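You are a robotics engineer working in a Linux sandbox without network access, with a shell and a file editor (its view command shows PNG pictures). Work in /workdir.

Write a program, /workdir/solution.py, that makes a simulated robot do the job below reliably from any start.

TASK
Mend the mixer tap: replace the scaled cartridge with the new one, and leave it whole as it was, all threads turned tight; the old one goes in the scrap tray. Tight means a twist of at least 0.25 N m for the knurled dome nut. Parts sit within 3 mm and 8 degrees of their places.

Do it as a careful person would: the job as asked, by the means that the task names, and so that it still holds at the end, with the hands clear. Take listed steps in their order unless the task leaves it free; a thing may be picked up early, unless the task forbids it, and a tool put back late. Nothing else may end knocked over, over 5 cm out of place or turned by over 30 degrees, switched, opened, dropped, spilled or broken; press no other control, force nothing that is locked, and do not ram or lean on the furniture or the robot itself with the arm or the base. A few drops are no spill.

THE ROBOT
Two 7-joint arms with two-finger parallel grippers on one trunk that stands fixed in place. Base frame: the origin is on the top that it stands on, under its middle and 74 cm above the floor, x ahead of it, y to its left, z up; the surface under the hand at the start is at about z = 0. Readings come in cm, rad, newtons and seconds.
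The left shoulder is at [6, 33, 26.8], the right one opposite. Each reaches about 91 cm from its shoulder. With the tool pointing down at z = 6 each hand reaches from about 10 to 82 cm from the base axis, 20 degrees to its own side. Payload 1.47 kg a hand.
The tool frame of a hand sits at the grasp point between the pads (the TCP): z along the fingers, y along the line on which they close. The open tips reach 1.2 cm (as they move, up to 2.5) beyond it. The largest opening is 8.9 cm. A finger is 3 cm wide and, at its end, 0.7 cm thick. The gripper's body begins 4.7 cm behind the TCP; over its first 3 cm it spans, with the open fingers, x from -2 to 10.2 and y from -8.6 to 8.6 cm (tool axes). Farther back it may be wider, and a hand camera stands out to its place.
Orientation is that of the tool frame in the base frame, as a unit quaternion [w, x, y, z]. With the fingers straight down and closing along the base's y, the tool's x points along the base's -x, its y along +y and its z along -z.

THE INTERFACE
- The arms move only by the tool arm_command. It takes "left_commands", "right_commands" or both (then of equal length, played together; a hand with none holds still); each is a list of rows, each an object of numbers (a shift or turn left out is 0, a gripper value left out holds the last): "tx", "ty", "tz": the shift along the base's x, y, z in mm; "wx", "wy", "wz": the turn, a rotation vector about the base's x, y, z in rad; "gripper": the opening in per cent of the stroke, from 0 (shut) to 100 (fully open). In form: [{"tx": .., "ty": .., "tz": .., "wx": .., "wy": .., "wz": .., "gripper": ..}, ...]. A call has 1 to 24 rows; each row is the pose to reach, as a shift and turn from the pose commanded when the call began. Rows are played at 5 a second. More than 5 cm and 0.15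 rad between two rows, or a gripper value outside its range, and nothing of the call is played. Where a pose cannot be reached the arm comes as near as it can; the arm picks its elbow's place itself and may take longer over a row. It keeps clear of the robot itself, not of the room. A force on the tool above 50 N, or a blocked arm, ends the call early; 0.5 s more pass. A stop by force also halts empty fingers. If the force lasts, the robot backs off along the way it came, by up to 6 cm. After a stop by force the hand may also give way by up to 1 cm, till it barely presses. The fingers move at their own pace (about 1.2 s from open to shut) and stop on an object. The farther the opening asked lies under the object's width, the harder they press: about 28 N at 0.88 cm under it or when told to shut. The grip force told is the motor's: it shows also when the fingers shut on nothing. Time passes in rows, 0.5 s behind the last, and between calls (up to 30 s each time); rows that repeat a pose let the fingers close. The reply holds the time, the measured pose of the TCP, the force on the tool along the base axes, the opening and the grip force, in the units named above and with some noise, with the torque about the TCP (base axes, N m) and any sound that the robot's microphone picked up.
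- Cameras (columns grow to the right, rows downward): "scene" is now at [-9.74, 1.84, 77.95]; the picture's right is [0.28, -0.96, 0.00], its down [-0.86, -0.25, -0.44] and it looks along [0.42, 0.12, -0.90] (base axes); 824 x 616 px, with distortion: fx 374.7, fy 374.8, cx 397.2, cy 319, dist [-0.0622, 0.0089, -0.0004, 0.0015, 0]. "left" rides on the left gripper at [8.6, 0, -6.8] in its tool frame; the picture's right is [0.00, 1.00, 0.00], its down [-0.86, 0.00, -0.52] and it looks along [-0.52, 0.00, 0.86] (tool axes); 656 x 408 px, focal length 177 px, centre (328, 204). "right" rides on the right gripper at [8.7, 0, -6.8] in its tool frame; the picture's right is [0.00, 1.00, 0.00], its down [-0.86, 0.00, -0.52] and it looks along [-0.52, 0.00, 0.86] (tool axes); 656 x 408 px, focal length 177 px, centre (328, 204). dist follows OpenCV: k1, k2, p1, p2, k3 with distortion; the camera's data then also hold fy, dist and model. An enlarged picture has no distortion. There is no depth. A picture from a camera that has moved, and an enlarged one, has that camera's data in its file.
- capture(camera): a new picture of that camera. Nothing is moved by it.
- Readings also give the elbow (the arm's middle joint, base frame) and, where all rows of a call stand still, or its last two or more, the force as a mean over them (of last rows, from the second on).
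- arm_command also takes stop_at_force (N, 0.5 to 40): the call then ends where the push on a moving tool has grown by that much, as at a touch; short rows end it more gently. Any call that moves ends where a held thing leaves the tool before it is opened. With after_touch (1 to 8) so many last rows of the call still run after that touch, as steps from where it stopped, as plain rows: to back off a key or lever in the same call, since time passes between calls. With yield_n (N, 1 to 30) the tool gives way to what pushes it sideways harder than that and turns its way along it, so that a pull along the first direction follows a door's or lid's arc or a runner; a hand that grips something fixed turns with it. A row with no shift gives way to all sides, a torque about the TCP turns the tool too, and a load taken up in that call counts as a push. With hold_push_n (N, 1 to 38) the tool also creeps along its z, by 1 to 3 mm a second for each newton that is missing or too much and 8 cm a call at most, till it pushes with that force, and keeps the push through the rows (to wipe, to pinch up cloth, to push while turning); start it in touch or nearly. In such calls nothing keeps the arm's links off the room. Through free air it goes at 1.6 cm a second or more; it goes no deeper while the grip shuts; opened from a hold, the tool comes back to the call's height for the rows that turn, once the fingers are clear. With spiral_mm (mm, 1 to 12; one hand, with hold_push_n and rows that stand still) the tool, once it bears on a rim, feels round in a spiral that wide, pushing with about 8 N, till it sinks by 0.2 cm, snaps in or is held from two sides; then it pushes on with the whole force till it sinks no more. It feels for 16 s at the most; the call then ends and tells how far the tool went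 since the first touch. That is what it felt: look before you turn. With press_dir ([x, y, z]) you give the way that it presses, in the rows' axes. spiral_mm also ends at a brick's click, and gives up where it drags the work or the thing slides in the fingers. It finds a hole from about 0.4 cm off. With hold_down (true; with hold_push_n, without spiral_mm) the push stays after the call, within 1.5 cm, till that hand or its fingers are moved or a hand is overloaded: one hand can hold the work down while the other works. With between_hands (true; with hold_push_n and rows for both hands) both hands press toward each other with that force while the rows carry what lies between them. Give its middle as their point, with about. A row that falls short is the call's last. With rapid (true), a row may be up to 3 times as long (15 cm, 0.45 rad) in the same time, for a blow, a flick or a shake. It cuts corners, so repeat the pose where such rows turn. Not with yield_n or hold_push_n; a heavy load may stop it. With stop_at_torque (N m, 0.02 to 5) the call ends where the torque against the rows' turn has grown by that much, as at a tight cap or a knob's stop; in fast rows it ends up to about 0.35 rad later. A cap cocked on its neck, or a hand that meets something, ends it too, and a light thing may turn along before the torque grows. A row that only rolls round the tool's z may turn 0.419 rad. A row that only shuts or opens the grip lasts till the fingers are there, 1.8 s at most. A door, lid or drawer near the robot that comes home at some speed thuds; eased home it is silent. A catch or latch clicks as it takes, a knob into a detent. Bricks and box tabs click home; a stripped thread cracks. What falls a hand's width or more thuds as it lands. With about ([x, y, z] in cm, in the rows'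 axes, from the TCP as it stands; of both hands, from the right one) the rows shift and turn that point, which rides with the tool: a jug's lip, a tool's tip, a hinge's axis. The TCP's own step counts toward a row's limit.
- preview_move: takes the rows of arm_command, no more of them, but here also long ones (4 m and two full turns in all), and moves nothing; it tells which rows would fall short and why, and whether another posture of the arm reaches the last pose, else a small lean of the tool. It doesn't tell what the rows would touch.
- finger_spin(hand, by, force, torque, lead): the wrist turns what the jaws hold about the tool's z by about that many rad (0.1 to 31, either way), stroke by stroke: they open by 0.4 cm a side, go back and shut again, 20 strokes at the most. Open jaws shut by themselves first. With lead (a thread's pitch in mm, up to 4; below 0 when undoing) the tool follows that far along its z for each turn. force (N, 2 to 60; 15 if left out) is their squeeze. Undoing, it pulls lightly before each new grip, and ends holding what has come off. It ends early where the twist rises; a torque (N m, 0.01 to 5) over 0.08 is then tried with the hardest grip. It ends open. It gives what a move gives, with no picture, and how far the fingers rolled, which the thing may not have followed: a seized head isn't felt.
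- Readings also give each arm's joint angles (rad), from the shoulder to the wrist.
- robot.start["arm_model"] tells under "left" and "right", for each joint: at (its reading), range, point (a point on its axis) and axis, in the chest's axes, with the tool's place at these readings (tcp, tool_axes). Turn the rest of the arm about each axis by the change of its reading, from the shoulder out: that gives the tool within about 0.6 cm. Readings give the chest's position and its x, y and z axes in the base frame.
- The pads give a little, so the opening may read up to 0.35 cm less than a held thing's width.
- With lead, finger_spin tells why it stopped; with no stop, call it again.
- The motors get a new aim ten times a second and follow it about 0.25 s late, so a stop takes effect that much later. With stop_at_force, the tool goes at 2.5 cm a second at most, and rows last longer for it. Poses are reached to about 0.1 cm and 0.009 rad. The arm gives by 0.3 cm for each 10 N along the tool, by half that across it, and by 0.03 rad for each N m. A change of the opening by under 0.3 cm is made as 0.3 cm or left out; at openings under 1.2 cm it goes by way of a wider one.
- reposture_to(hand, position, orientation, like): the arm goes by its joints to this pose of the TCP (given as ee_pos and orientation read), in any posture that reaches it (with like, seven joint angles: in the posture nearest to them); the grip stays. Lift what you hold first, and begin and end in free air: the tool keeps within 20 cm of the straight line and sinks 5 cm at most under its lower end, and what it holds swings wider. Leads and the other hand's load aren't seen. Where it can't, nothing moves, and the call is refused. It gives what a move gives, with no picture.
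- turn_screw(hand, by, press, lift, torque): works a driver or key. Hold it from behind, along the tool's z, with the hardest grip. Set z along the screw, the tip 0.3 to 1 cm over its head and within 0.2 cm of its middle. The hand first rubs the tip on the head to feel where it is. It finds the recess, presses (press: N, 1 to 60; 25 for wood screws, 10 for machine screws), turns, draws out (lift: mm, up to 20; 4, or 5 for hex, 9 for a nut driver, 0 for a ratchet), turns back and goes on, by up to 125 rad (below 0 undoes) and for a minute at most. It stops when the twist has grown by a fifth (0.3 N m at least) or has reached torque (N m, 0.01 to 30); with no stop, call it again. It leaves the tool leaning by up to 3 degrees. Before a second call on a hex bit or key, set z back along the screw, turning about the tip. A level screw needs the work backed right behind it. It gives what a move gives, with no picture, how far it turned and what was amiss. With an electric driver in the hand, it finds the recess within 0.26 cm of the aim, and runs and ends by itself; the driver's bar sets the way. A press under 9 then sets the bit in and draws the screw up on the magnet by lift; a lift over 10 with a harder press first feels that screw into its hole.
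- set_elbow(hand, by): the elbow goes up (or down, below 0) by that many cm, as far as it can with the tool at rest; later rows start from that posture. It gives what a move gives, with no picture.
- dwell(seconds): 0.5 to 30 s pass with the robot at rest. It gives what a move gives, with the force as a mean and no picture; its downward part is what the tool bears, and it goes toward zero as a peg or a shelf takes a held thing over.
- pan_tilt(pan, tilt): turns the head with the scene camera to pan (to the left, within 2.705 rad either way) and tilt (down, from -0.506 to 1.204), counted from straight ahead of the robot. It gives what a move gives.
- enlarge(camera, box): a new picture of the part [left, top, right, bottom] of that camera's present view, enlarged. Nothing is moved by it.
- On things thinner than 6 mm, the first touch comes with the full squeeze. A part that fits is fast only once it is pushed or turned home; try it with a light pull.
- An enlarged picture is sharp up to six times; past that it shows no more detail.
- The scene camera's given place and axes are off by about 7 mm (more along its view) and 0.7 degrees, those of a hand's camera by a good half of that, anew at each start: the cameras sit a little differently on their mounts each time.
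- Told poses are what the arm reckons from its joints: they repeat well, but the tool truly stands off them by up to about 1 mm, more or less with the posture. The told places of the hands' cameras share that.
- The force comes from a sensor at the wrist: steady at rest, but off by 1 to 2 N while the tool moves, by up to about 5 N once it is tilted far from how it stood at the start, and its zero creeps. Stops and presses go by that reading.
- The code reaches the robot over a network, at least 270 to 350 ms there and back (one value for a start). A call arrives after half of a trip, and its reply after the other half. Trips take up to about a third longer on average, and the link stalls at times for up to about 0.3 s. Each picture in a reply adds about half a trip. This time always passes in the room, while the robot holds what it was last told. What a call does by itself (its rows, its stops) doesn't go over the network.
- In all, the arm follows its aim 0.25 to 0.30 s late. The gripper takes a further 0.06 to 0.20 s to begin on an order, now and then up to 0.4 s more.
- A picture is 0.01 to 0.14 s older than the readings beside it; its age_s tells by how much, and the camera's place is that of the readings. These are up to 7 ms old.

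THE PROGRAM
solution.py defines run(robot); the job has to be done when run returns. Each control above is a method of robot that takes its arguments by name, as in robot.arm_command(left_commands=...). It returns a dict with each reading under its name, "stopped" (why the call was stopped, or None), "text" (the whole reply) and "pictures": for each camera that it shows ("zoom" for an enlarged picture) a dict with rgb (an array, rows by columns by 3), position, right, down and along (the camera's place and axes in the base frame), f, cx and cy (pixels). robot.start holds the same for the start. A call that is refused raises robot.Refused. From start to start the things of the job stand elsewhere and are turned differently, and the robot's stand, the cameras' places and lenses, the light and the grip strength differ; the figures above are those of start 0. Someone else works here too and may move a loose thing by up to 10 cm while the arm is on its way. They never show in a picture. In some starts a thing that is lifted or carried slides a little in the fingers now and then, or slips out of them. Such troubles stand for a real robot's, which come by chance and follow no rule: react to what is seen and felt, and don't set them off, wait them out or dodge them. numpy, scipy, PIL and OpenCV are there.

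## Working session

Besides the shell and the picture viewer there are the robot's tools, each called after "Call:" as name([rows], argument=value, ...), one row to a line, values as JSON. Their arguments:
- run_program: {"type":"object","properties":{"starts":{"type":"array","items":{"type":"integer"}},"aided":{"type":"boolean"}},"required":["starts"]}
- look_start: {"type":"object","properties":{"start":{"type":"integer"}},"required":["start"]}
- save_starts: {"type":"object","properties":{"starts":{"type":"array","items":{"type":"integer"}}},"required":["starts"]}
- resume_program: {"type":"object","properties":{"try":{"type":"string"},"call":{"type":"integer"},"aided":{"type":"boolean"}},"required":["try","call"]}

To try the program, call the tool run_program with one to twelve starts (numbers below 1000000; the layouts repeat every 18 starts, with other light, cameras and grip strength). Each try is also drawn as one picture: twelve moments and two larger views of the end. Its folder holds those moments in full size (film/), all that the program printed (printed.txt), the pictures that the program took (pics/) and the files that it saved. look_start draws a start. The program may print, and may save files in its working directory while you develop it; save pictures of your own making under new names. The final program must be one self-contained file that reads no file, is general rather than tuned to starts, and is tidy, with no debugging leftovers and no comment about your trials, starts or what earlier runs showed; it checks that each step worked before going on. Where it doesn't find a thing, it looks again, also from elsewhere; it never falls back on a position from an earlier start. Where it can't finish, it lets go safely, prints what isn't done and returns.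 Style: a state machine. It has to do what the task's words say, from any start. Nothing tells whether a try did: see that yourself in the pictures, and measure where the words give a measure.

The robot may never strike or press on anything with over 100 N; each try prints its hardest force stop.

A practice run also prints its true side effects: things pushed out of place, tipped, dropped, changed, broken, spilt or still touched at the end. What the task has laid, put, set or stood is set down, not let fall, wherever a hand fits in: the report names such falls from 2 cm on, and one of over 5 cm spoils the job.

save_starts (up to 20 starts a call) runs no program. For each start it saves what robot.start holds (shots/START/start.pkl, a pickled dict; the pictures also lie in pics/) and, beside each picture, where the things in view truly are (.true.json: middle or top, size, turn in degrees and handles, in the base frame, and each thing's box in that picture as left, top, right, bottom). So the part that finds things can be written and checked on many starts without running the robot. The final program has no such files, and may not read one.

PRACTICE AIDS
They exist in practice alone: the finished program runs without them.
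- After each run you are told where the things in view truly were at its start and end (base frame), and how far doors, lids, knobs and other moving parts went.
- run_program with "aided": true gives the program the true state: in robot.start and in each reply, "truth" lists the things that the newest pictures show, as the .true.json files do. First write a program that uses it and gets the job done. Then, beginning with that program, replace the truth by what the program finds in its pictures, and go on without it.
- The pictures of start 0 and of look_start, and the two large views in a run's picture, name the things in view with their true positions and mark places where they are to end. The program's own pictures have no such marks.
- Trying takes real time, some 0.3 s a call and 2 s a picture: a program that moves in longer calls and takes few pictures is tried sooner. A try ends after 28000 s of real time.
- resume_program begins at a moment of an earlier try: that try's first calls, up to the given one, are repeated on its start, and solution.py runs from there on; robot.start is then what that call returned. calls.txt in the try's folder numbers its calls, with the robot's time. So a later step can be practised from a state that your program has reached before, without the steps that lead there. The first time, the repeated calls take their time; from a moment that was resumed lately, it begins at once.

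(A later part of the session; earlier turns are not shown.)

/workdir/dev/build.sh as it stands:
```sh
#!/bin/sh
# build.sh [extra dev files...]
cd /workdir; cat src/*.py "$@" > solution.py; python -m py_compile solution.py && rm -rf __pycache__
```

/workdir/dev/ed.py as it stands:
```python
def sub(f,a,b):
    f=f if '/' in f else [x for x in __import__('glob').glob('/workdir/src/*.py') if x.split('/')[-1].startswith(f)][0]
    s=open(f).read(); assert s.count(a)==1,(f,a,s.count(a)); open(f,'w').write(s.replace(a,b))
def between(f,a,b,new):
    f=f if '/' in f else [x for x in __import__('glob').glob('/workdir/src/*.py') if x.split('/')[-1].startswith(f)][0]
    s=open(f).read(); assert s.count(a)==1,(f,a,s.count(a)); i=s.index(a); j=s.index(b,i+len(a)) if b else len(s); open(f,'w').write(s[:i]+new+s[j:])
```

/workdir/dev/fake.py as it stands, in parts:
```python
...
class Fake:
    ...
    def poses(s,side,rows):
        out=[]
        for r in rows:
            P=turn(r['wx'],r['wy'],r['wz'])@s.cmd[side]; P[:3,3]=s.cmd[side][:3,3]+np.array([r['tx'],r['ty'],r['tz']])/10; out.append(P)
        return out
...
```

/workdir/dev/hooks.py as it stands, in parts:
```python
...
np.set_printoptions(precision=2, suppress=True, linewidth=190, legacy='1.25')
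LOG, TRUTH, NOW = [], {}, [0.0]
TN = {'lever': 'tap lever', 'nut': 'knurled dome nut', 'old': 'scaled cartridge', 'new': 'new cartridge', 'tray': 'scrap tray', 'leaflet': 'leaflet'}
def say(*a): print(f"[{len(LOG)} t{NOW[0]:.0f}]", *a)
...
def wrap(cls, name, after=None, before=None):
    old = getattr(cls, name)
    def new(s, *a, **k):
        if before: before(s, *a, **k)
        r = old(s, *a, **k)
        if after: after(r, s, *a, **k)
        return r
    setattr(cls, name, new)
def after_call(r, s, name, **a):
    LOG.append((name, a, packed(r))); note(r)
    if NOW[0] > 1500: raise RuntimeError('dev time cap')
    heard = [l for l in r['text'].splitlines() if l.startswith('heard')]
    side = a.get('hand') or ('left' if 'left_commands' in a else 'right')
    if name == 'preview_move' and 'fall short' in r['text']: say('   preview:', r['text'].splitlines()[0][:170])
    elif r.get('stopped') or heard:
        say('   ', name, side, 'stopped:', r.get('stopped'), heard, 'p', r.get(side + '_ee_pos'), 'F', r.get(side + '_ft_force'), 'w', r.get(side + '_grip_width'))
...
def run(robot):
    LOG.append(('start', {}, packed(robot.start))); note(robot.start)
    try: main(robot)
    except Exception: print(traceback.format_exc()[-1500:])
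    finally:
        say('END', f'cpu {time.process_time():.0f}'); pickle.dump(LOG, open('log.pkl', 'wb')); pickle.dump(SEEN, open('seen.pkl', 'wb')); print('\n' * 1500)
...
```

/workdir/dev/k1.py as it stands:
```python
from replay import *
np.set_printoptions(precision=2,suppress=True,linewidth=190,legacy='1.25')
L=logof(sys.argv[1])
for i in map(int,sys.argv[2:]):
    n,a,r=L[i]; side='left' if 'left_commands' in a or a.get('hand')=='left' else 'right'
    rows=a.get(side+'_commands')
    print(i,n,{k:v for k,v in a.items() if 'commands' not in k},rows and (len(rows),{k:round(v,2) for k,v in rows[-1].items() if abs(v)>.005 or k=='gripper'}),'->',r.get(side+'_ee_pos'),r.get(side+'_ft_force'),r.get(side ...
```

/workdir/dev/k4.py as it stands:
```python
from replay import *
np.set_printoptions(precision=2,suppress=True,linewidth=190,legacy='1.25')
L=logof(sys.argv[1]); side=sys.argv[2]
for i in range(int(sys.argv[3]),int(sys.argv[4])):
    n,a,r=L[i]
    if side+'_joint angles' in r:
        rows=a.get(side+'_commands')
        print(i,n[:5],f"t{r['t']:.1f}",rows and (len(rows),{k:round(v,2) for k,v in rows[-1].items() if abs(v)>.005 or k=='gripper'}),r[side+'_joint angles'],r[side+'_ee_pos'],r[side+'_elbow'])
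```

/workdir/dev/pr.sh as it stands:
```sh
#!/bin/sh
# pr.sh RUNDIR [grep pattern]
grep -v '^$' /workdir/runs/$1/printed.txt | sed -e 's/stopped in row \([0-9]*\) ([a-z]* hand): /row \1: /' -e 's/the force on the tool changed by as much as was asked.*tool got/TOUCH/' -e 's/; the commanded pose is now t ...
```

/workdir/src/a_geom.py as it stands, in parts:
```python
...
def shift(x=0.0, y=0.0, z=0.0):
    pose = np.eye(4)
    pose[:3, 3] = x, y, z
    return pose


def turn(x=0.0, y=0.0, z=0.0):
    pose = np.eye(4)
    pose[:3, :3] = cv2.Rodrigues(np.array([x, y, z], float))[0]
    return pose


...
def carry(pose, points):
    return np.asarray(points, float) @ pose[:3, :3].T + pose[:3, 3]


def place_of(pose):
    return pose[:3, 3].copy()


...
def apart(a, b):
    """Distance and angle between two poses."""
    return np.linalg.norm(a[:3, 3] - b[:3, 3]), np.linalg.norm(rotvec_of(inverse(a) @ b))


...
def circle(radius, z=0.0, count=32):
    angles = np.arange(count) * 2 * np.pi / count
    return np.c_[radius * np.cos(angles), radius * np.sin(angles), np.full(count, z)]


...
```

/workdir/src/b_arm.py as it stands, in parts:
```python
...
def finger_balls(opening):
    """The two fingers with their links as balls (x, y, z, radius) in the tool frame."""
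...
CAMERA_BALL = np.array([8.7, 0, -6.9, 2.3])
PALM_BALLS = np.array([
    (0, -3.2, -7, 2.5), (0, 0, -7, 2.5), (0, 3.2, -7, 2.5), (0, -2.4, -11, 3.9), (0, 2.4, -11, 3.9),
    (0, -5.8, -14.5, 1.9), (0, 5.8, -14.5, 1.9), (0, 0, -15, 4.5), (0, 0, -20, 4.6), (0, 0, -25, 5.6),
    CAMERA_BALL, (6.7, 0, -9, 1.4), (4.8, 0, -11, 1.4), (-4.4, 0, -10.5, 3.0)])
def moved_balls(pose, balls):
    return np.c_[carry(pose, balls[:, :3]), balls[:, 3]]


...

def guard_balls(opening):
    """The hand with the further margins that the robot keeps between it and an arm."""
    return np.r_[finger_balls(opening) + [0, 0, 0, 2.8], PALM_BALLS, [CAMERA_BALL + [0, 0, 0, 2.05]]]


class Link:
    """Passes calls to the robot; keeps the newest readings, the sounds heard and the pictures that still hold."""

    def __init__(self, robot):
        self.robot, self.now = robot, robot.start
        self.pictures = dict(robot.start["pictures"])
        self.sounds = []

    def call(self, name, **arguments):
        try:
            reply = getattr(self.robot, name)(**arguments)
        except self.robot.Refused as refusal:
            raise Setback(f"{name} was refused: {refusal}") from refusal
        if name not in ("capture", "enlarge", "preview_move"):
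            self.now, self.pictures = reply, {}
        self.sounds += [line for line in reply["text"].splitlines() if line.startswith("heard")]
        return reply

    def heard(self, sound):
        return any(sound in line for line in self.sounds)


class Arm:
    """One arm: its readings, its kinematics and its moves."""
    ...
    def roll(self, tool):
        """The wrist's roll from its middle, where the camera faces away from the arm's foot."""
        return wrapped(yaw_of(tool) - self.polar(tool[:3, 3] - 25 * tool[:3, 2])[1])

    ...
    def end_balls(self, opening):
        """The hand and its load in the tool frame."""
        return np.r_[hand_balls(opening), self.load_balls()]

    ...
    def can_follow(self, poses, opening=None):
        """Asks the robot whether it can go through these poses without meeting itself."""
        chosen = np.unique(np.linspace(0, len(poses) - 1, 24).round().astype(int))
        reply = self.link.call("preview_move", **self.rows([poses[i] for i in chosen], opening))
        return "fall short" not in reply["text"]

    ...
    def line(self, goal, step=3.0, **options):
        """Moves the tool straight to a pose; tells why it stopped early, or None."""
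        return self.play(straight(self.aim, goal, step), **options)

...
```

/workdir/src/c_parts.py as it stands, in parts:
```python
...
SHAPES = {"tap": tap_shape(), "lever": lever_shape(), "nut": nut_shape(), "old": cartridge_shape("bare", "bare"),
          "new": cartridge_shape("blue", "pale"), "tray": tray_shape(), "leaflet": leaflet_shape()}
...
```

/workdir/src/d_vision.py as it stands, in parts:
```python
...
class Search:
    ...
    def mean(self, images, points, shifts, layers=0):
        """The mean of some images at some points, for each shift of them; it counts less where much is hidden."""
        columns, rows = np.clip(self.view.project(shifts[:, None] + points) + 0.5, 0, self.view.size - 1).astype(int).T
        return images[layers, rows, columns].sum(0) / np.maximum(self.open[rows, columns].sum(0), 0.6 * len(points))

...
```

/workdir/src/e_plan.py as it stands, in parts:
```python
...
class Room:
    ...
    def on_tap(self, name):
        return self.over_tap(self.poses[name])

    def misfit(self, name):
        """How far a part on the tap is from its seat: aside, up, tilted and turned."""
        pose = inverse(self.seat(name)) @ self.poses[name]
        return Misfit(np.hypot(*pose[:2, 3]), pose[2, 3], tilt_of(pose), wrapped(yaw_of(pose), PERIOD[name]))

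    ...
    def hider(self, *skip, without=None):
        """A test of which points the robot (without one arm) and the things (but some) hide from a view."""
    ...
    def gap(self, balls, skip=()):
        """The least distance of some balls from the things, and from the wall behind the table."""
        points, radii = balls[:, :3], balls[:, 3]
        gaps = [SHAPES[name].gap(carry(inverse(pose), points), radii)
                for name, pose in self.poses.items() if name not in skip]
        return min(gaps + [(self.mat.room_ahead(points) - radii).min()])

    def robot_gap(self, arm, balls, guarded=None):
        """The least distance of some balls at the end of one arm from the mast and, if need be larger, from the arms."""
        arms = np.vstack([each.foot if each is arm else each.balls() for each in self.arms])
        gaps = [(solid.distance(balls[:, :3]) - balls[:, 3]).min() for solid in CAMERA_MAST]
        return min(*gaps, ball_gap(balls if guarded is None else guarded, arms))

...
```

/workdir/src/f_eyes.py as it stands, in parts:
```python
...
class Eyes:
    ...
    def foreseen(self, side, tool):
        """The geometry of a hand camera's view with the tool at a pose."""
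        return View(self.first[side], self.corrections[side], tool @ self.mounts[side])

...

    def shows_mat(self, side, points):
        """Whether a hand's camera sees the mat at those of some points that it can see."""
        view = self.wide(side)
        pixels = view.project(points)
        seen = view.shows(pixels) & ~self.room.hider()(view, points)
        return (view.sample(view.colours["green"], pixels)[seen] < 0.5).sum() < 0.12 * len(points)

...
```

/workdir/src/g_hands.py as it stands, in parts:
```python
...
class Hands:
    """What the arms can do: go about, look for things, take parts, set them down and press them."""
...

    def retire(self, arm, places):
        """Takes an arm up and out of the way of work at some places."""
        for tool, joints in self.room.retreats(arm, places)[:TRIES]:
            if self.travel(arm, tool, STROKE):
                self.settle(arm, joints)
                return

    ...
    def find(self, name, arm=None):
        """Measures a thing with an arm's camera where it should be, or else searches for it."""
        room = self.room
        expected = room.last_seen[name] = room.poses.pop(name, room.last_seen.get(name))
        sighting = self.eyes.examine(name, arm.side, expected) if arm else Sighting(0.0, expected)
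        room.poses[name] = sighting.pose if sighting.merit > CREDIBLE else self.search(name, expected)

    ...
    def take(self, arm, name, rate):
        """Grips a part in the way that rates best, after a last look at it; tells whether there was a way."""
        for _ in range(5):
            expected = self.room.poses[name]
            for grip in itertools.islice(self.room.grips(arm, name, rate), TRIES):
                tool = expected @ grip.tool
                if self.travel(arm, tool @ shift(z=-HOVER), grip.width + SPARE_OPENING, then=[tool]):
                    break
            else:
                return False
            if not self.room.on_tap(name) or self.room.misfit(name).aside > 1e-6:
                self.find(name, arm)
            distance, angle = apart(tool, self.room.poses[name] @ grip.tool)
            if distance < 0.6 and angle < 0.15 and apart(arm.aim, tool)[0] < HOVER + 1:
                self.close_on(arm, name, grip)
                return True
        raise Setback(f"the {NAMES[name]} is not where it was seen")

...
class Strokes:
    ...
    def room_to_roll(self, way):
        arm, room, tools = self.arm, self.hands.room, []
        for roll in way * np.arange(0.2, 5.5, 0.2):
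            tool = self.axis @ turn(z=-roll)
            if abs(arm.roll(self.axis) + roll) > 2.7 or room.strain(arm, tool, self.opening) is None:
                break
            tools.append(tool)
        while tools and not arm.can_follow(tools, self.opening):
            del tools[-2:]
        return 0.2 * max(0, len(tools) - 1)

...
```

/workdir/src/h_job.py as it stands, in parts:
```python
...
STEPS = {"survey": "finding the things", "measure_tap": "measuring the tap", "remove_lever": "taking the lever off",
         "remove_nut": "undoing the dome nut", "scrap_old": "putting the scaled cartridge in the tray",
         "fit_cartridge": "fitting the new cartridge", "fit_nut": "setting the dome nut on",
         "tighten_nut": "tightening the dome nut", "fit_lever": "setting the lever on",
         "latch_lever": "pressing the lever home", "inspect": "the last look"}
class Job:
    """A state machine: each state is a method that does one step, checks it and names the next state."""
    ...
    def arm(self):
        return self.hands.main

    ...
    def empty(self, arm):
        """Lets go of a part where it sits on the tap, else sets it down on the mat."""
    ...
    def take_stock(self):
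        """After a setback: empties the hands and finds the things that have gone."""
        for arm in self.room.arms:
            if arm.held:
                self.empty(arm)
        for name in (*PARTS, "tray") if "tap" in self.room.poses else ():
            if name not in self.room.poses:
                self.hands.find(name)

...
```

View /workdir/runs/025_start28/film.png

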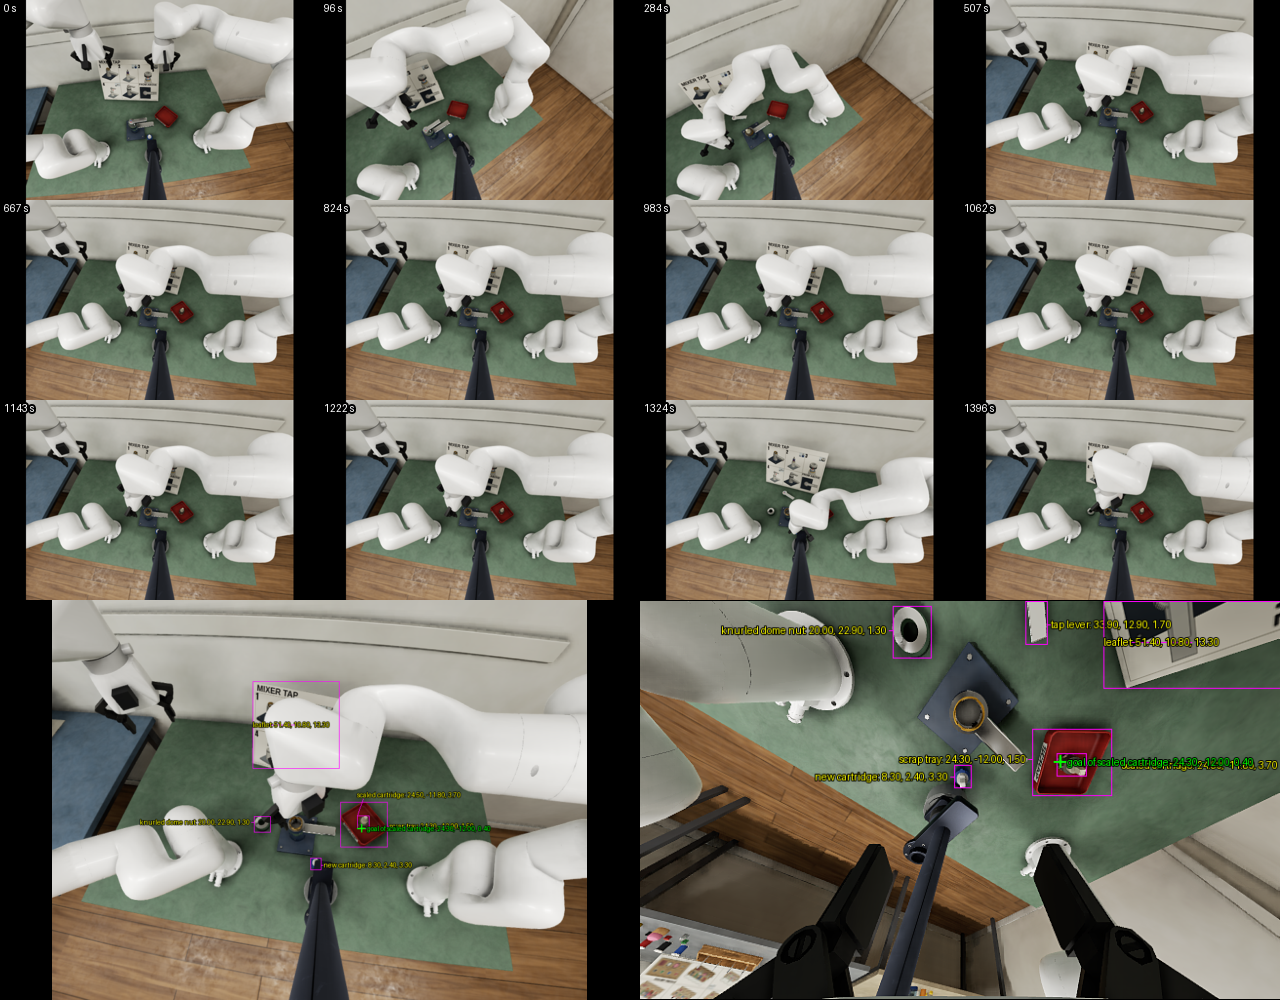

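```bash
cd /workdir/dev; python k5.py 025_start28 245 251 274 300 264 210; python k4.py 025_start28 right 245 252;  python k4.py 025_start18 right 519 531 | cut -c1-220
```

```text
245 new right 0.7234582 [8.2  2.54 0.02]
251 new right 0.0 [11.41 -2.5   1.73]
274 new right 0.0 [10.22 -1.63  1.73]
300 new right 0.0018966645 [11.21 -2.48  1.73]
264 new right 0.70658976 [8.1  2.55 0.01]
210 new right 0.6576829 [11.    1.12  0.03]
246 arm_c t407.5 (20, {'tx': -34.47, 'ty': -29.68, 'wy': -0.01, 'wz': 2.45, 'gripper': 31.46}) [1.686, -0.351, -0.187, 2.412, -0.072, 1.068, -1.639] [9.21, 3.48, 21.96] [7.6, -38.1, 56.09]
247 arm_c t409.6 (6, {'tx': -9.83, 'ty': -9.98, 'wz': 0.77, 'gripper': 31.46}) [1.791, -0.396, -0.262, 2.443, -0.108, 1.079, -2.36] [8.26, 2.44, 21.95] [8.8, -39.21, 55.8]
248 repos t411.1 None [1.484, -0.38, 0.019, 2.443, 0.014, 1.073, -2.463] [8.25, 2.48, 21.95] [5.4, -39.01, 55.98]
249 arm_c t412.8 (4, {'tz': -105.27, 'gripper': 31.46}) [1.475, -0.201, 0.031, 2.615, 0.017, 0.723, -2.463] [8.22, 2.51, 11.48] [5.79, -33.68, 56.61]
520 arm_c t865.0 (19, {'tx': -173.32, 'ty': 214.9, 'tz': 221.95, 'wz': 1.41}) [1.164, 0.428, 0.271, 1.358, -0.112, 1.368, -0.15] [18.04, 25.16, 27.47] [11.32, -17.09, 51.41]
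521 repos t866.2 None [1.302, 0.421, 0.087, 1.356, -0.038, 1.37, -0.183] [18.04, 25.12, 27.39] [10.02, -16.8, 51.41]
522 arm_c t867.6 (3, {'tz': -90.0}) [1.33, 0.452, 0.045, 1.564, -0.024, 1.127, -0.19] [18.04, 25.12, 18.44] [9.93, -15.89, 50.89]
524 arm_c t869.3 (1, {'tx': -0.52, 'ty': 0.43, 'wx': -0.02}) [1.335, 0.464, 0.044, 1.545, -0.031, 1.147, -0.178] [17.97, 25.15, 18.4] [9.9, -15.59, 50.7]
525 arm_c t870.3 (1, {'tz': -8.52}) [1.333, 0.468, 0.045, 1.564, -0.031, 1.124, -0.176] [17.95, 25.08, 17.59] [9.99, -15.59, 50.6]
526 arm_c t873.3 (12, {'tz': -34.0}) [1.33, 0.492, 0.049, 1.593, -0.037, 1.07, -0.175] [17.96, 25.15, 15.27] [10.09, -15.0, 50.12]
527 arm_c t874.7 (1, {'gripper': 63.03}) [1.33, 0.492, 0.049, 1.593, -0.037, 1.07, -0.175] [17.97, 25.15, 15.26] [10.09, -15.0, 50.12]
528 arm_c t876.1 (3, {'tx': -0.25, 'ty': 0.64, 'tz': 44.99}) [1.326, 0.457, 0.058, 1.529, -0.037, 1.169, -0.173] [17.88, 25.18, 19.28] [9.99, -15.81, 50.82]
```

View /workdir/dev/m.png

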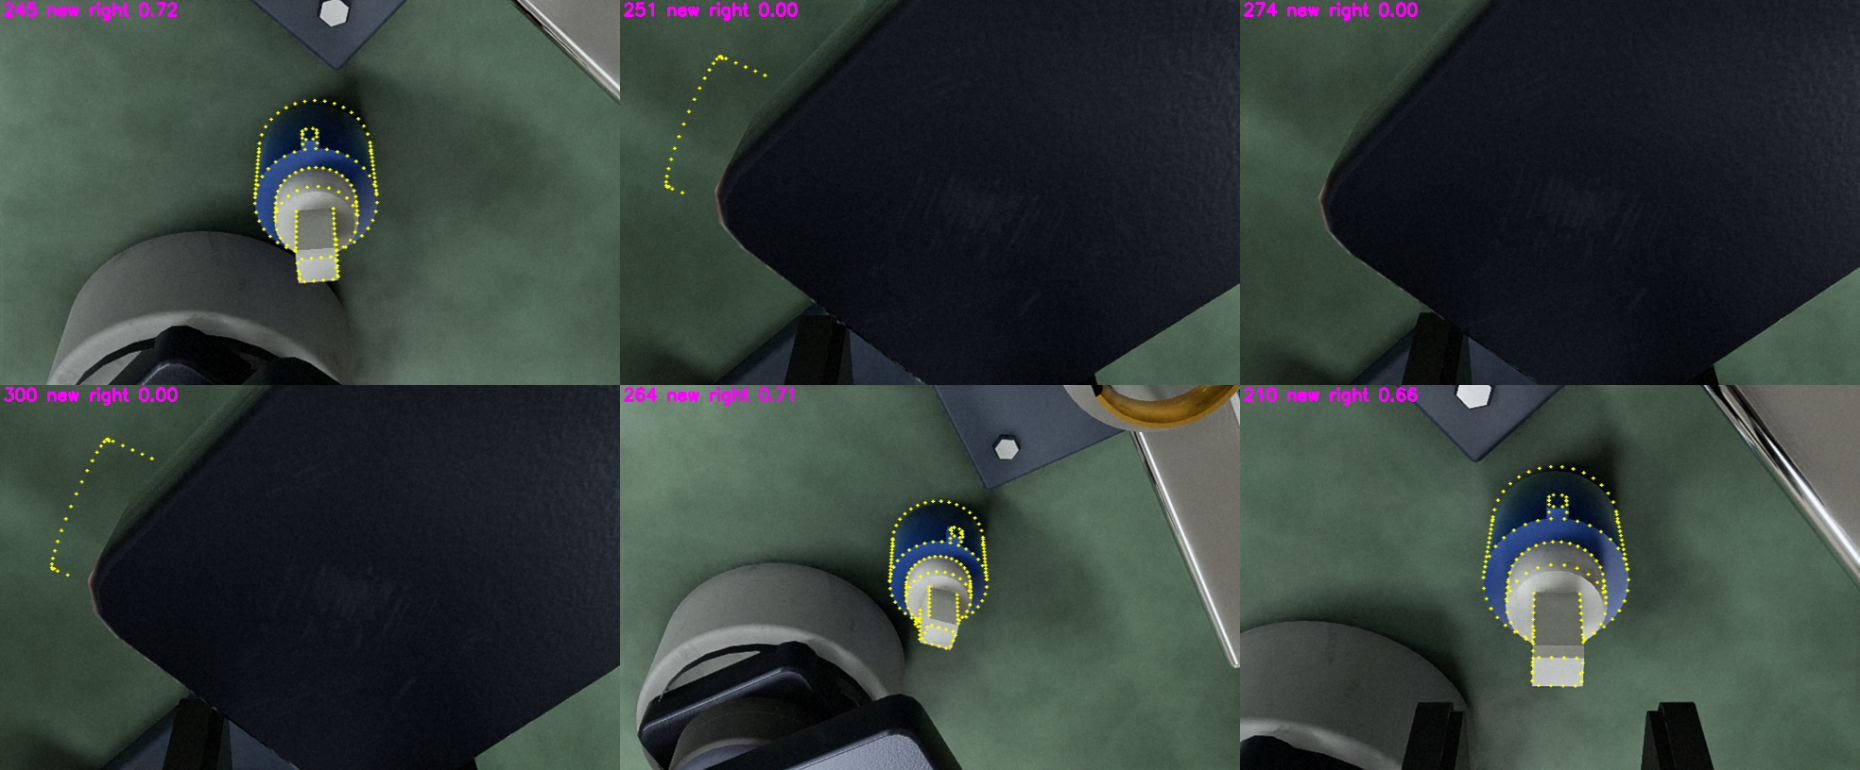

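```bash
cd /workdir; grep -H -E "slipped|shifted|not where" runs/02[1-5]*/printed.txt | sed 's/printed.txt//' | sort | uniq -c; cd dev; python - <<'E'
from ed import *
between('b','def guard_balls(opening):','class Link:','''def guard_balls(opening):
    """The hand on its way out along -z, with the further margins that the robot keeps between it and an arm."""
    balls = np.r_[finger_balls(opening) + [0, 0, 0, 3.0], PALM_BALLS, [CAMERA_BALL + [0, 0, 0, 2.3]]]
    return np.vstack([balls - [0, 0, back, 0] for back in (0, 3, 6, 9)])


''')
sub('g','''        for _ in range(5):
            expected = self.room.poses[name]''','''        for attempt in range(5):
            expected = self.room.poses[name]''')
sub('g','''            if not self.room.on_tap(name) or self.room.misfit(name).aside > 1e-6:
                self.find(name, arm)''','''            seated = self.room.on_tap(name) and self.room.misfit(name).aside < 1e-6
            if not seated and (attempt == 0 or self.eyes.has_sight_of(arm, name)):
                self.find(name, arm)''')
sub('f','''    def shows_mat(self''','''    def has_sight_of(self, arm, name):
        """Whether nothing stands between a hand's camera and a thing."""
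        points = carry(self.room.poses[name], SHAPES[name].points)
        return self.room.hider(name)(self.foreseen(arm.side, arm.pose), points).mean() < 0.4

    def shows_mat(self''')
sub('g','''    def retire(self, arm, places):''','''    def back_away(self, arm):
        """Shifts or rolls a hand that the robot will not raise, toward where it has more room."""
        balls, guard = arm.end_balls(arm.opening), guard_balls(arm.opening)
        for _ in range(4):
            if arm.aim[2, 3] > 30 or arm.can_follow([shift(z=8) @ arm.aim]):
                return
            tools = [shift(*step) @ arm.aim for step in circle(1.5, count=8)]
            tools += [arm.aim @ turn(z=roll) for roll in (-0.4, 0.4)]
            tools = [tool for tool in tools if self.room.gap(moved_balls(tool, balls)) > 0] + [arm.aim]
            arm.line(max(tools, key=lambda tool: self.room.robot_gap(
                arm, moved_balls(tool, balls), moved_balls(tool, guard))), 0.5, stop_at_force=5)

    def retire(self, arm, places):''')
sub('h','''        for arm in self.room.arms:
            if arm.held:
                self.empty(arm)
        for name''','''        for arm in self.room.arms:
            self.hands.back_away(arm)
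            if arm.held:
                self.empty(arm)
        for name''')
E
(timeout 560 python fake.py 0 2 4 6 8 10 12 14 16 > f1.txt & timeout 560 python fake.py 1 3 5 7 9 11 13 15 17 > f2.txt; wait); cat f1.txt f2.txt | cut -c1-230 | sed -e 's/idle.*sim/sim/' -e 's/The dome nut withstands 0.50 N m.//';  python fake.py 0 | head -20
```

```text
      1 runs/022_start10/:Setback in setting the dome nut on: the dome nut slipped out of the fingers.
      7 runs/022_start14/:Setback in setting the lever on: the lever is not where it was seen.
      1 runs/023_start47/:Setback in undoing the dome nut: the dome nut slipped out of the fingers.
      5 runs/025_start28/:Setback in fitting the new cartridge: the new cartridge is not where it was seen.
      2 runs/025_start28/:Setback in fitting the new cartridge: the new cartridge slipped out of the fingers.
      1 runs/025_start28/:Setback in undoing the dome nut: the dome nut slipped out of the fingers.
0 right sim 223s cpu 10s {'short': 0, 'shots': 8, 'puts': 7, 'range1 1.0': -1.6, 'range-1 1.0': -1.6} ['', 'The tap is mended.'] []
2 right sim 222s cpu 8s {'short': 0, 'shots': 8, 'puts': 7, 'range1 4.8': -0.0, 'range-1 4.8': -0.0} ['', 'The tap is mended.'] []
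4 left sim 252s cpu 7s {'short': 0, 'shots': 8, 'puts': 8, 'range1 4.8': 0.1, 'range-1 4.8': 0.1} ['', 'The tap is mended.'] []
6 right sim 231s cpu 7s {'short': 0, 'shots': 8, 'puts': 7, 'range1 4.8': -0.3, 'range-1 4.8': -0.3} ['', 'The tap is mended.'] []
8 left sim 227s cpu 7s {'short': 0, 'shots': 8, 'puts': 7, 'range1 4.8': 0.1, 'range-1 4.8': 0.1} ['', 'The tap is mended.'] []
10 right sim 219s cpu 7s {'short': 0, 'shots': 8, 'puts': 7, 'range1 4.8': 0.0, 'range-1 4.8': 0.0} ['', 'The tap is mended.'] []
12 right sim 224s cpu 21s {'short': 0, 'shots': 8, 'puts': 7, 'range1 4.8': 0.0, 'range-1 4.8': 0.0} ['', 'The tap is mended.'] []
14 right sim 247s cpu 7s {'short': 0, 'shots': 8, 'puts': 8, 'range1 4.8': 0.1, 'range-1 4.8': 0.1} ['', 'The tap is mended.'] []
16 right sim 224s cpu 9s {'short': 0, 'shots': 8, 'puts': 7, 'range1 4.8': -0.1, 'range-1 4.8': -0.1} ['', 'The tap is mended.'] []
1 left sim 253s cpu 8s {'short': 0, 'shots': 8, 'puts': 8, 'range1 4.8': 0.1, 'range-1 4.8': 0.1} ['', 'The tap is mended.'] []
3 right sim 231s cpu 7s {'short': 0, 'shots': 8, 'puts': 7, 'range1 4.8': 0.1, 'range-1 4.8': 0.1} ['', 'The tap is mended.'] []
5 right sim 223s cpu 12s {'short': 0, 'shots': 8, 'puts': 7, 'range1 4.8': -0.0, 'range-1 4.8': -0.0} ['', 'The tap is mended.'] []
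7 left sim 225s cpu 7s {'short': 0, 'shots': 8, 'puts': 7, 'range1 4.8': 0.1, 'range-1 4.8': 0.1} ['', 'The tap is mended.'] []
9 right sim 221s cpu 7s {'short': 0, 'shots': 8, 'puts': 7, 'range1 4.8': -0.1, 'range-1 4.8': -0.1} ['', 'The tap is mended.'] []
11 right sim 215s cpu 7s {'short': 0, 'shots': 8, 'puts': 7, 'range1 4.8': -0.1, 'range-1 4.8': -0.1} ['', 'The tap is mended.'] []
13 right sim 261s cpu 7s {'short': 0, 'shots': 8, 'puts': 8, 'range1 4.8': -0.3, 'range-1 4.8': -0.3} ['', 'The tap is mended.'] []
15 right sim 242s cpu 7s {'short': 4, 'shots': 8, 'puts': 7, 'range1 4.8': 0.1, 'range-1 4.8': 0.1} ['', 'The tap is mended.'] []
17 left sim 221s cpu 6s {'short': 0, 'shots': 8, 'puts': 7, 'range1 4.8': -0.5, 'range-1 4.8': -0.5} ['', 'The tap is mended.'] []
   48 right takes lever at [18.  25.  12.4] tilt 0 lean 0 roll -2.4 w 3.8
   64 puts lever at [26.95  1.49  0.  ] tilt 180 0
   73 right takes nut at [18.  25.   9.6] tilt 0 lean 0 roll -1.6 w 5.25
   96 puts nut at [46.  5.  0.] tilt 180 0
   105 right takes old at [18.  25.   7.7] tilt 0 lean 7 roll -1.3 w 1.0
   121 puts old at [ 18.9 -10.4   0.4] tilt 172 0
   129 right takes new at [13.  10.1  0. ] tilt 0 lean 0 roll -1.2 w 1.0
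   142 puts new at [18.  25.   7.7] tilt 180 0
   152 right takes nut at [46.  5.  0.] tilt 0 lean 0 roll -0.0 w 5.25
   169 puts nut at [18.  25.   9.6] tilt 180 0
   176 right takes nut at [18.  25.   9.6] tilt 0 lean 0 roll -1.6 w 5.25
   183 puts nut at [18.   25.    9.59] tilt 180 0
The dome nut withstands 0.50 N m.
   192 right takes lever at [26.95  1.49  0.  ] tilt 0 lean 0 roll -0.0 w 3.8
   207 puts lever at [18.  25.  12.4] tilt 180 0
The tap is mended.
0 right idle [18.99 55.51 38.  ] [ 0.32 -1.11 -0.6 ] sim 223s cpu 9s {'short': 0, 'shots': 8, 'puts': 7, 'range1 1.0': -1.6, 'range-1 1.0': -1.6} ['The dome nut withstands 0.50 N m.', 'The tap is mended.'] []
```

```bash
cd /workdir; for r in 023_start47 025_start28 022_start10; do dev/pr.sh $r | grep -B5 -A8 "nut slipped" | cut -c1-170; echo; done; cd dev; python - <<'E'
from ed import *
sub('g','''abs(arm.roll(self.axis) + roll) > 2.7''','''abs(arm.roll(self.axis) + roll) > 2.55''')
sub('g','''return 0.2 * max(0, len(tools) - 1)''','''return 0.2 * len(tools)''')
E
python fake.py 0 3 | grep range | cut -c1-200
```

```text
[96 t168]     right stopped: row 4: TOUCH p [33.94, -22.61, 12.57] F [-0.1, 0.2, 0.1] w 5.26
[101 t180]    stroke done 2.40 of -2.4..2.4 turned 21.60 M [ 0.09 -0.12 -0.04] F [-4.3  1.2  0.4] j [-0.4  -0.24 -2.13]
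[104 t184]     right stopped: row 5: TOUCH p [33.92, -22.61, 12.67] F [-0.9, -0.4, -0.7] w 5.26
[109 t196]    stroke done 2.40 of -2.4..2.4 turned 26.40 M [0.01 0.03 0.  ] F [-1.   1.4  0. ] j [-0.39 -0.24 -2.12]
[114 t207]     right stopped: row 1: the held thing left the tool p [33.95, -22.61, 18.28] F [-0.1, -0.1, -0.4] w 3.67
Setback in undoing the dome nut: the dome nut slipped out of the fingers.
[115 t210] == take_stock cpu 17
[119 t210]   examine nut right merit 0.90 at [ 33.96 -22.62  10.22] yaw 45 tilt 0 | err [-0.04 -0.02  0.02] -0deg truetilt 0
[119 t210]   seek nut merit 0.90
[123 t221]   examine nut right merit 0.86 at [ 34.06 -22.61  10.35] yaw 45 tilt 1 | err [ 0.07 -0.    0.13] 0deg truetilt 0
[123 t221] == remove_nut cpu 19
[127 t226]   examine nut right merit 0.76 at [ 33.98 -22.62  10.26] yaw 45 tilt 0 | err [-0.02 -0.02  0.06] -0deg truetilt 0
[130 t232]  right took nut lean 0 roll -0.1 w 5.26 square True
[133 t236]    stroke done 2.40 of -2.4..2.4 turned 2.40 M [ 0.03 -0.06 -0.45] F [-0.7  0.1 -0.4] j [-0.37 -0.22 -2.13]

[115 t197]     right stopped: row 4: TOUCH p [18.13, 10.14, 12.64] F [0.7, 0.4, 0.5] w 5.28
[120 t209]    stroke done 2.40 of -2.4..2.4 turned 21.60 M [-0.01 -0.02 -0.05] F [ 2.2 -1.7  1.1] j [ 0.71 -0.08 -2.36]
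[123 t213]     right stopped: row 5: TOUCH p [18.02, 10.03, 12.67] F [0.2, 0.0, 0.0] w 5.28
[128 t225]    stroke done 2.40 of -2.4..2.4 turned 26.40 M [-0.1  -0.08  0.  ] F [2.7 0.3 1.5] j [ 0.73 -0.08 -2.35]
[135 t238]     right stopped: row 5: the held thing left the tool p [18.4, 12.73, 21.38] F [-0.1, 0.5, 0.2] w 0.0
Setback in undoing the dome nut: the dome nut slipped out of the fingers.
[136 t241] == take_stock cpu 19
[140 t241]   examine nut right merit 0.82 at [17.92 10.07 10.23] yaw -0 tilt 0 | err [-0.08  0.07  0.03] 0deg truetilt 0
[140 t241]   seek nut merit 0.82
[145 t253]   examine nut right merit 0.79 at [17.92 10.16 10.35] yaw -0 tilt 1 | err [-0.06  0.17  0.12] 0deg truetilt 0
[145 t253] == remove_nut cpu 22
[149 t258]   examine nut right merit 0.84 at [17.94 10.07 10.21] yaw -0 tilt 0 | err [-0.06  0.07  0.01] -0deg truetilt 0
[152 t265]  right took nut lean 0 roll 0.3 w 5.28 square True
[155 t268]    stroke done 2.20 of -2.6..2.2 turned 2.20 M [-0.02  0.02 -0.67] F [ 0.2 -2.1  0. ] j [ 0.2  -0.02 -2.44]

[205 t337]   examine new right merit 0.69 at [18.05  9.95  7.67] yaw 1 tilt 0 | err [ 0.05 -0.05 -0.03] 1deg truetilt 0
[205 t337] == fit_nut cpu 22
[210 t344]   examine nut right merit 0.97 at [20.06 23.01  0.15] yaw -0 tilt 1 | err [0.06 0.02 0.13] 0deg truetilt 0
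[213 t351]  right took nut lean 1 roll 0.2 w 5.24 square True
[216 t354]     right stopped: row 1: the held thing left the tool p [20.0, 22.94, 5.87] F [-0.1, 0.0, -0.3] w 0.0
Setback in setting the dome nut on: the dome nut slipped out of the fingers.
[217 t357] == take_stock cpu 22
[221 t357]   examine nut right merit 0.86 at [20.37 22.78  0.07] yaw -0 tilt 0 | err [ 0.08 -0.02  0.06] -0deg truetilt 0
[221 t357]   seek nut merit 0.86
[226 t368]   examine nut right merit 0.92 at [20.31 22.8   0.06] yaw -0 tilt 0 | err [0.02 0.   0.05] 0deg truetilt 0
[226 t368] == fit_nut cpu 25
[231 t375]   examine nut right merit 0.94 at [20.39 22.8   0.13] yaw -0 tilt 1 | err [0.09 0.01 0.11] -0deg truetilt 0
[234 t382]  right took nut lean 1 roll -0.0 w 5.28 square True
[241 t390]   load nut seen True at [18.05  9.93 15.66] yaw 0 tilt 0 | err [-0.05  0.03  0.16] 0deg truetilt 0

0 right idle [18.99 55.51 38.  ] [ 0.32 -1.11 -0.6 ] sim 224s cpu 9s {'short': 0, 'shots': 8, 'puts': 7, 'range1 1.4': -1.6, 'range-1 1.4': -1.6} ['The dome nut withstands 0.50 N m.', 'The tap is mend
3 right idle [24.39 51.37 38.  ] [ 0.58 -1.11 -0.6 ] sim 231s cpu 6s {'short': 0, 'shots': 8, 'puts': 7, 'range1 5.0': 0.1, 'range-1 5.0': 0.1} ['The dome nut withstands 0.50 N m.', 'The tap is mended
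```

```bash
cd /workdir; for r in 023_start47 025_start28; do dev/pr.sh $r | grep -A22 "nut slipped" | tail -15 | cut -c1-170; echo; done; cd dev; python k1.py 023_start47 129 130 131 132 133 134 135 136 137 138 139 140 141 142 143| cut -c1-200
```

```text
[133 t236]    stroke done 2.40 of -2.4..2.4 turned 2.40 M [ 0.03 -0.06 -0.45] F [-0.7  0.1 -0.4] j [-0.37 -0.22 -2.13]
[136 t240]     right stopped: row 4: TOUCH p [33.99, -22.69, 12.83] F [-0.1, 0.1, -0.2] w 5.26
[141 t251]    stroke done 2.40 of -2.4..2.4 turned 7.20 M [-0.03  0.    0.  ] F [-0.4 -0.5 -0.2] j [-0.34 -0.22 -2.15]
[153 t271]   load nut seen True at [ 36.03 -45.02   7.47] yaw 38 tilt 0 | err [ 0.03 -0.01  0.05] 0deg truetilt 0
[156 t278]     right stopped: row 6: TOUCH p [36.02, -45.02, 2.64] F [-0.2, -0.2, -0.3] w 5.26
[156 t278]   lowered nut to [ 36. -45.   0.] left 0.06
[159 t280]   examine nut right merit 0.95 at [ 36.14 -45.05   0.1 ] yaw 45 tilt 0 | err [ 0.05 -0.04  0.08] 0deg truetilt 0
[159 t280] == scrap_old cpu 21
[166 t294]  right took old lean 0 roll -1.1 w 1.01 square True
[174 t307]   examine tray right merit 0.70 at [ 54.98 -33.73   0.04] yaw 152 tilt 0 | err [-0.02  0.18  0.  ] -0deg truetilt 0
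[178 t310]   examine tray right merit 0.73 at [ 54.98 -33.71   0.05] yaw 152 tilt 0 | err [-0.02  0.2   0.02] -0deg truetilt 0
[179 t310]   load old seen True at [ 54.92 -33.78   7.94] yaw 89 tilt 0 | err [0.02 0.03 0.13] -0deg truetilt 0
[182 t317]     right stopped: row 7: TOUCH p [55.0, -33.73, 7.39] F [-0.4, -0.3, 0.1] w 1.01
[182 t317]   lowered old to [ 54.98 -33.73   0.44] left 0.06
[185 t320]   examine old right merit 0.86 at [ 55.02 -33.75   0.41] yaw 90 tilt 0 | err [0.01 0.04 0.01] 1deg truetilt 0

[155 t268]    stroke done 2.20 of -2.6..2.2 turned 2.20 M [-0.02  0.02 -0.67] F [ 0.2 -2.1  0. ] j [ 0.2  -0.02 -2.44]
[165 t284]   load nut seen True at [20.11 23.06  7.54] yaw 16 tilt 0 | err [0.01 0.16 0.03] -0deg truetilt 0
[168 t290]     right stopped: row 6: TOUCH p [19.93, 23.0, 2.57] F [0.1, 0.5, 0.3] w 5.25
[168 t290]   lowered nut to [20. 23.  0.] left 0.04
[171 t294]   examine nut right merit 0.92 at [19.91 22.99  0.07] yaw 15 tilt 0 | err [-0.09  0.1   0.06] -0deg truetilt 0
[171 t294] == scrap_old cpu 23
[178 t306]  right took old lean 0 roll 0.3 w 1.0 square True
[185 t316]   examine tray right merit 0.56 at [ 26.35 -10.31   0.04] yaw 40 tilt 0 | err [2.05 1.69 0.02] 0deg truetilt 0 BAD
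[189 t320]   examine tray right merit 0.93 at [ 24.43 -11.93   0.05] yaw 40 tilt 0 | err [0.13 0.07 0.03] 0deg truetilt 0
[193 t324]   examine tray right merit 0.89 at [ 24.25 -12.09   0.06] yaw 40 tilt 0 | err [-0.05 -0.09  0.04] 0deg truetilt 0
[194 t324]   load old seen True at [ 24.56 -11.96   7.84] yaw -41 tilt 1 | err [ 0.1   0.01 -0.1 ] -0deg truetilt 1
[197 t330]     right stopped: row 7: TOUCH p [24.3, -12.05, 7.36] F [0.1, 0.3, 0.6] w 1.0
[197 t330]   lowered old to [ 24.43 -11.93   0.45] left -0.08
[200 t334]   examine old right merit 0.83 at [ 24.45 -11.76   0.42] yaw -43 tilt 0 | err [-0.05  0.05  0.02] -2deg truetilt 0
[200 t334] == fit_cartridge cpu 24

129 arm_command {} (1, {'gripper': 0.0}) -> [33.95, -22.63, 12.85] [-0.1, -0.1, 0.0] [0.02, -0.01, 0.01] 5.26
130 preview_move {} (13, {'wz': -2.6}) -> None None None None
131 preview_move {} (13, {'wz': 2.6}) -> None None None None
132 arm_command {} (7, {'tz': 0.57, 'wz': 2.4}) -> [34.0, -22.68, 12.84] [-0.7, 0.1, -0.4] [0.03, -0.06, -0.45] 5.26
133 arm_command {} (3, {}) -> [34.0, -22.68, 12.84] [0.0, 0.0, -0.5] [0.01, -0.03, -0.4] 5.26
134 arm_command {} (1, {}) -> [34.0, -22.68, 12.84] [0.1, -0.1, -0.6] [0.03, -0.03, -0.4] 5.26
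135 arm_command {'stop_at_force': 8} (10, {'tz': 10.0}) -> [33.99, -22.69, 12.83] [-0.1, 0.1, -0.2] [-0.03, 0.01, 0.0] 5.26
136 arm_command {} (1, {'tx': -0.12, 'ty': 0.68, 'tz': 0.41, 'wz': 0.01}) -> [34.02, -22.62, 12.88] [1.1, -3.1, -0.5] [-0.02, -0.03, 0.0] 5.26
137 arm_command {} (1, {'gripper': 71.46}) -> [34.02, -22.62, 12.88] [0.3, -0.1, -0.4] [0.0, 0.03, 0.0] 6.32
138 arm_command {} (12, {'wz': -4.8}) -> [33.98, -22.56, 12.85] [-0.2, -0.1, -0.2] [-0.01, -0.03, 0.0] 6.32
139 arm_command {} (1, {'gripper': 0.0}) -> [33.99, -22.57, 12.86] [0.1, -0.3, -0.1] [0.01, 0.0, 0.0] 5.26
140 arm_command {} (12, {'tz': 1.15, 'wz': 4.8}) -> [34.0, -22.6, 12.92] [-0.4, -0.5, -0.2] [-0.03, 0.0, 0.0] 5.26
141 arm_command {} (3, {}) -> [33.99, -22.61, 12.91] [0.0, -0.1, -0.3] [0.0, -0.01, 0.0] 5.26
142 arm_command {} (1, {'ty': -0.01}) -> [33.99, -22.61, 12.91] [0.0, 0.0, -0.3] [-0.02, -0.01, 0.0] 5.26
143 arm_command {'stop_at_force': 8} (10, {'tz': 10.0}) -> [34.0, -22.55, 13.96] [0.0, -0.1, -1.5] [0.0, -0.01, 0.0] 5.26
```

```bash
cd /workdir/dev; sed -i 's/NOW\[0\] > 1500/NOW[0] > CAP[0]/; s/^LOG, TRUTH, NOW = \[\], {}, \[0.0\]/LOG, TRUTH, NOW, CAP = [], {}, [0.0], [1500]/' hooks.py; cat > x21.py <<'E'

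# staged drops: lets go of parts on purpose while they are carried, to practise the recovery
CAP[0] = 2600
PLAN, WAY = {}, {'left': 0.0, 'state': None}
_play, _close = Arm.play, Hands.close_on
def close_on(s, arm, name, grip):
    _close(s, arm, name, grip); WAY['left'] = 0.0
Hands.close_on = close_on
def play(arm, poses, opening=None, **options):
    limit = PLAN.get((WAY['state'], arm.held))
    if limit is not None and not options and opening is None:
        way, last = WAY['left'], arm.aim
        for i, pose in enumerate(poses):
            way += apart(pose, last)[0]; last = pose
            if way > limit:
                del PLAN[WAY['state'], arm.held]
                _play(arm, poses[:i] + [poses[i]]); say('DROP', arm.held, place_of(arm.load_pose))
                _play(arm, [arm.aim], arm.opening + 2.5); _play(arm, [arm.aim] * 2); _play(arm, [arm.aim], 0)
                return 'the held thing left the tool'
        WAY['left'] = way
    return _play(arm, poses, opening, **options)
Arm.play = play
for _n in STEPS: wrap(Job, _n, before=lambda s, _n=_n: WAY.update(state=_n))
def main(robot):
    rng = np.random.default_rng(int(robot.start['pictures']['scene']['rgb'].sum()) + SEED)
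    keys = [('remove_lever', 'lever'), ('remove_nut', 'nut'), ('scrap_old', 'old'), ('fit_cartridge', 'new'), ('fit_nut', 'nut'), ('fit_lever', 'lever')]
    for k in rng.choice(6, 3, replace=False): PLAN[keys[k]] = rng.uniform(3, 14) if k < 3 else rng.uniform(6, 25)
    say('plan', PLAN)
    Job(robot).run()
SEED = 0
E
cd ..; dev/build.sh dev/hooks.py dev/x21.py
```

```text
(no output)
```

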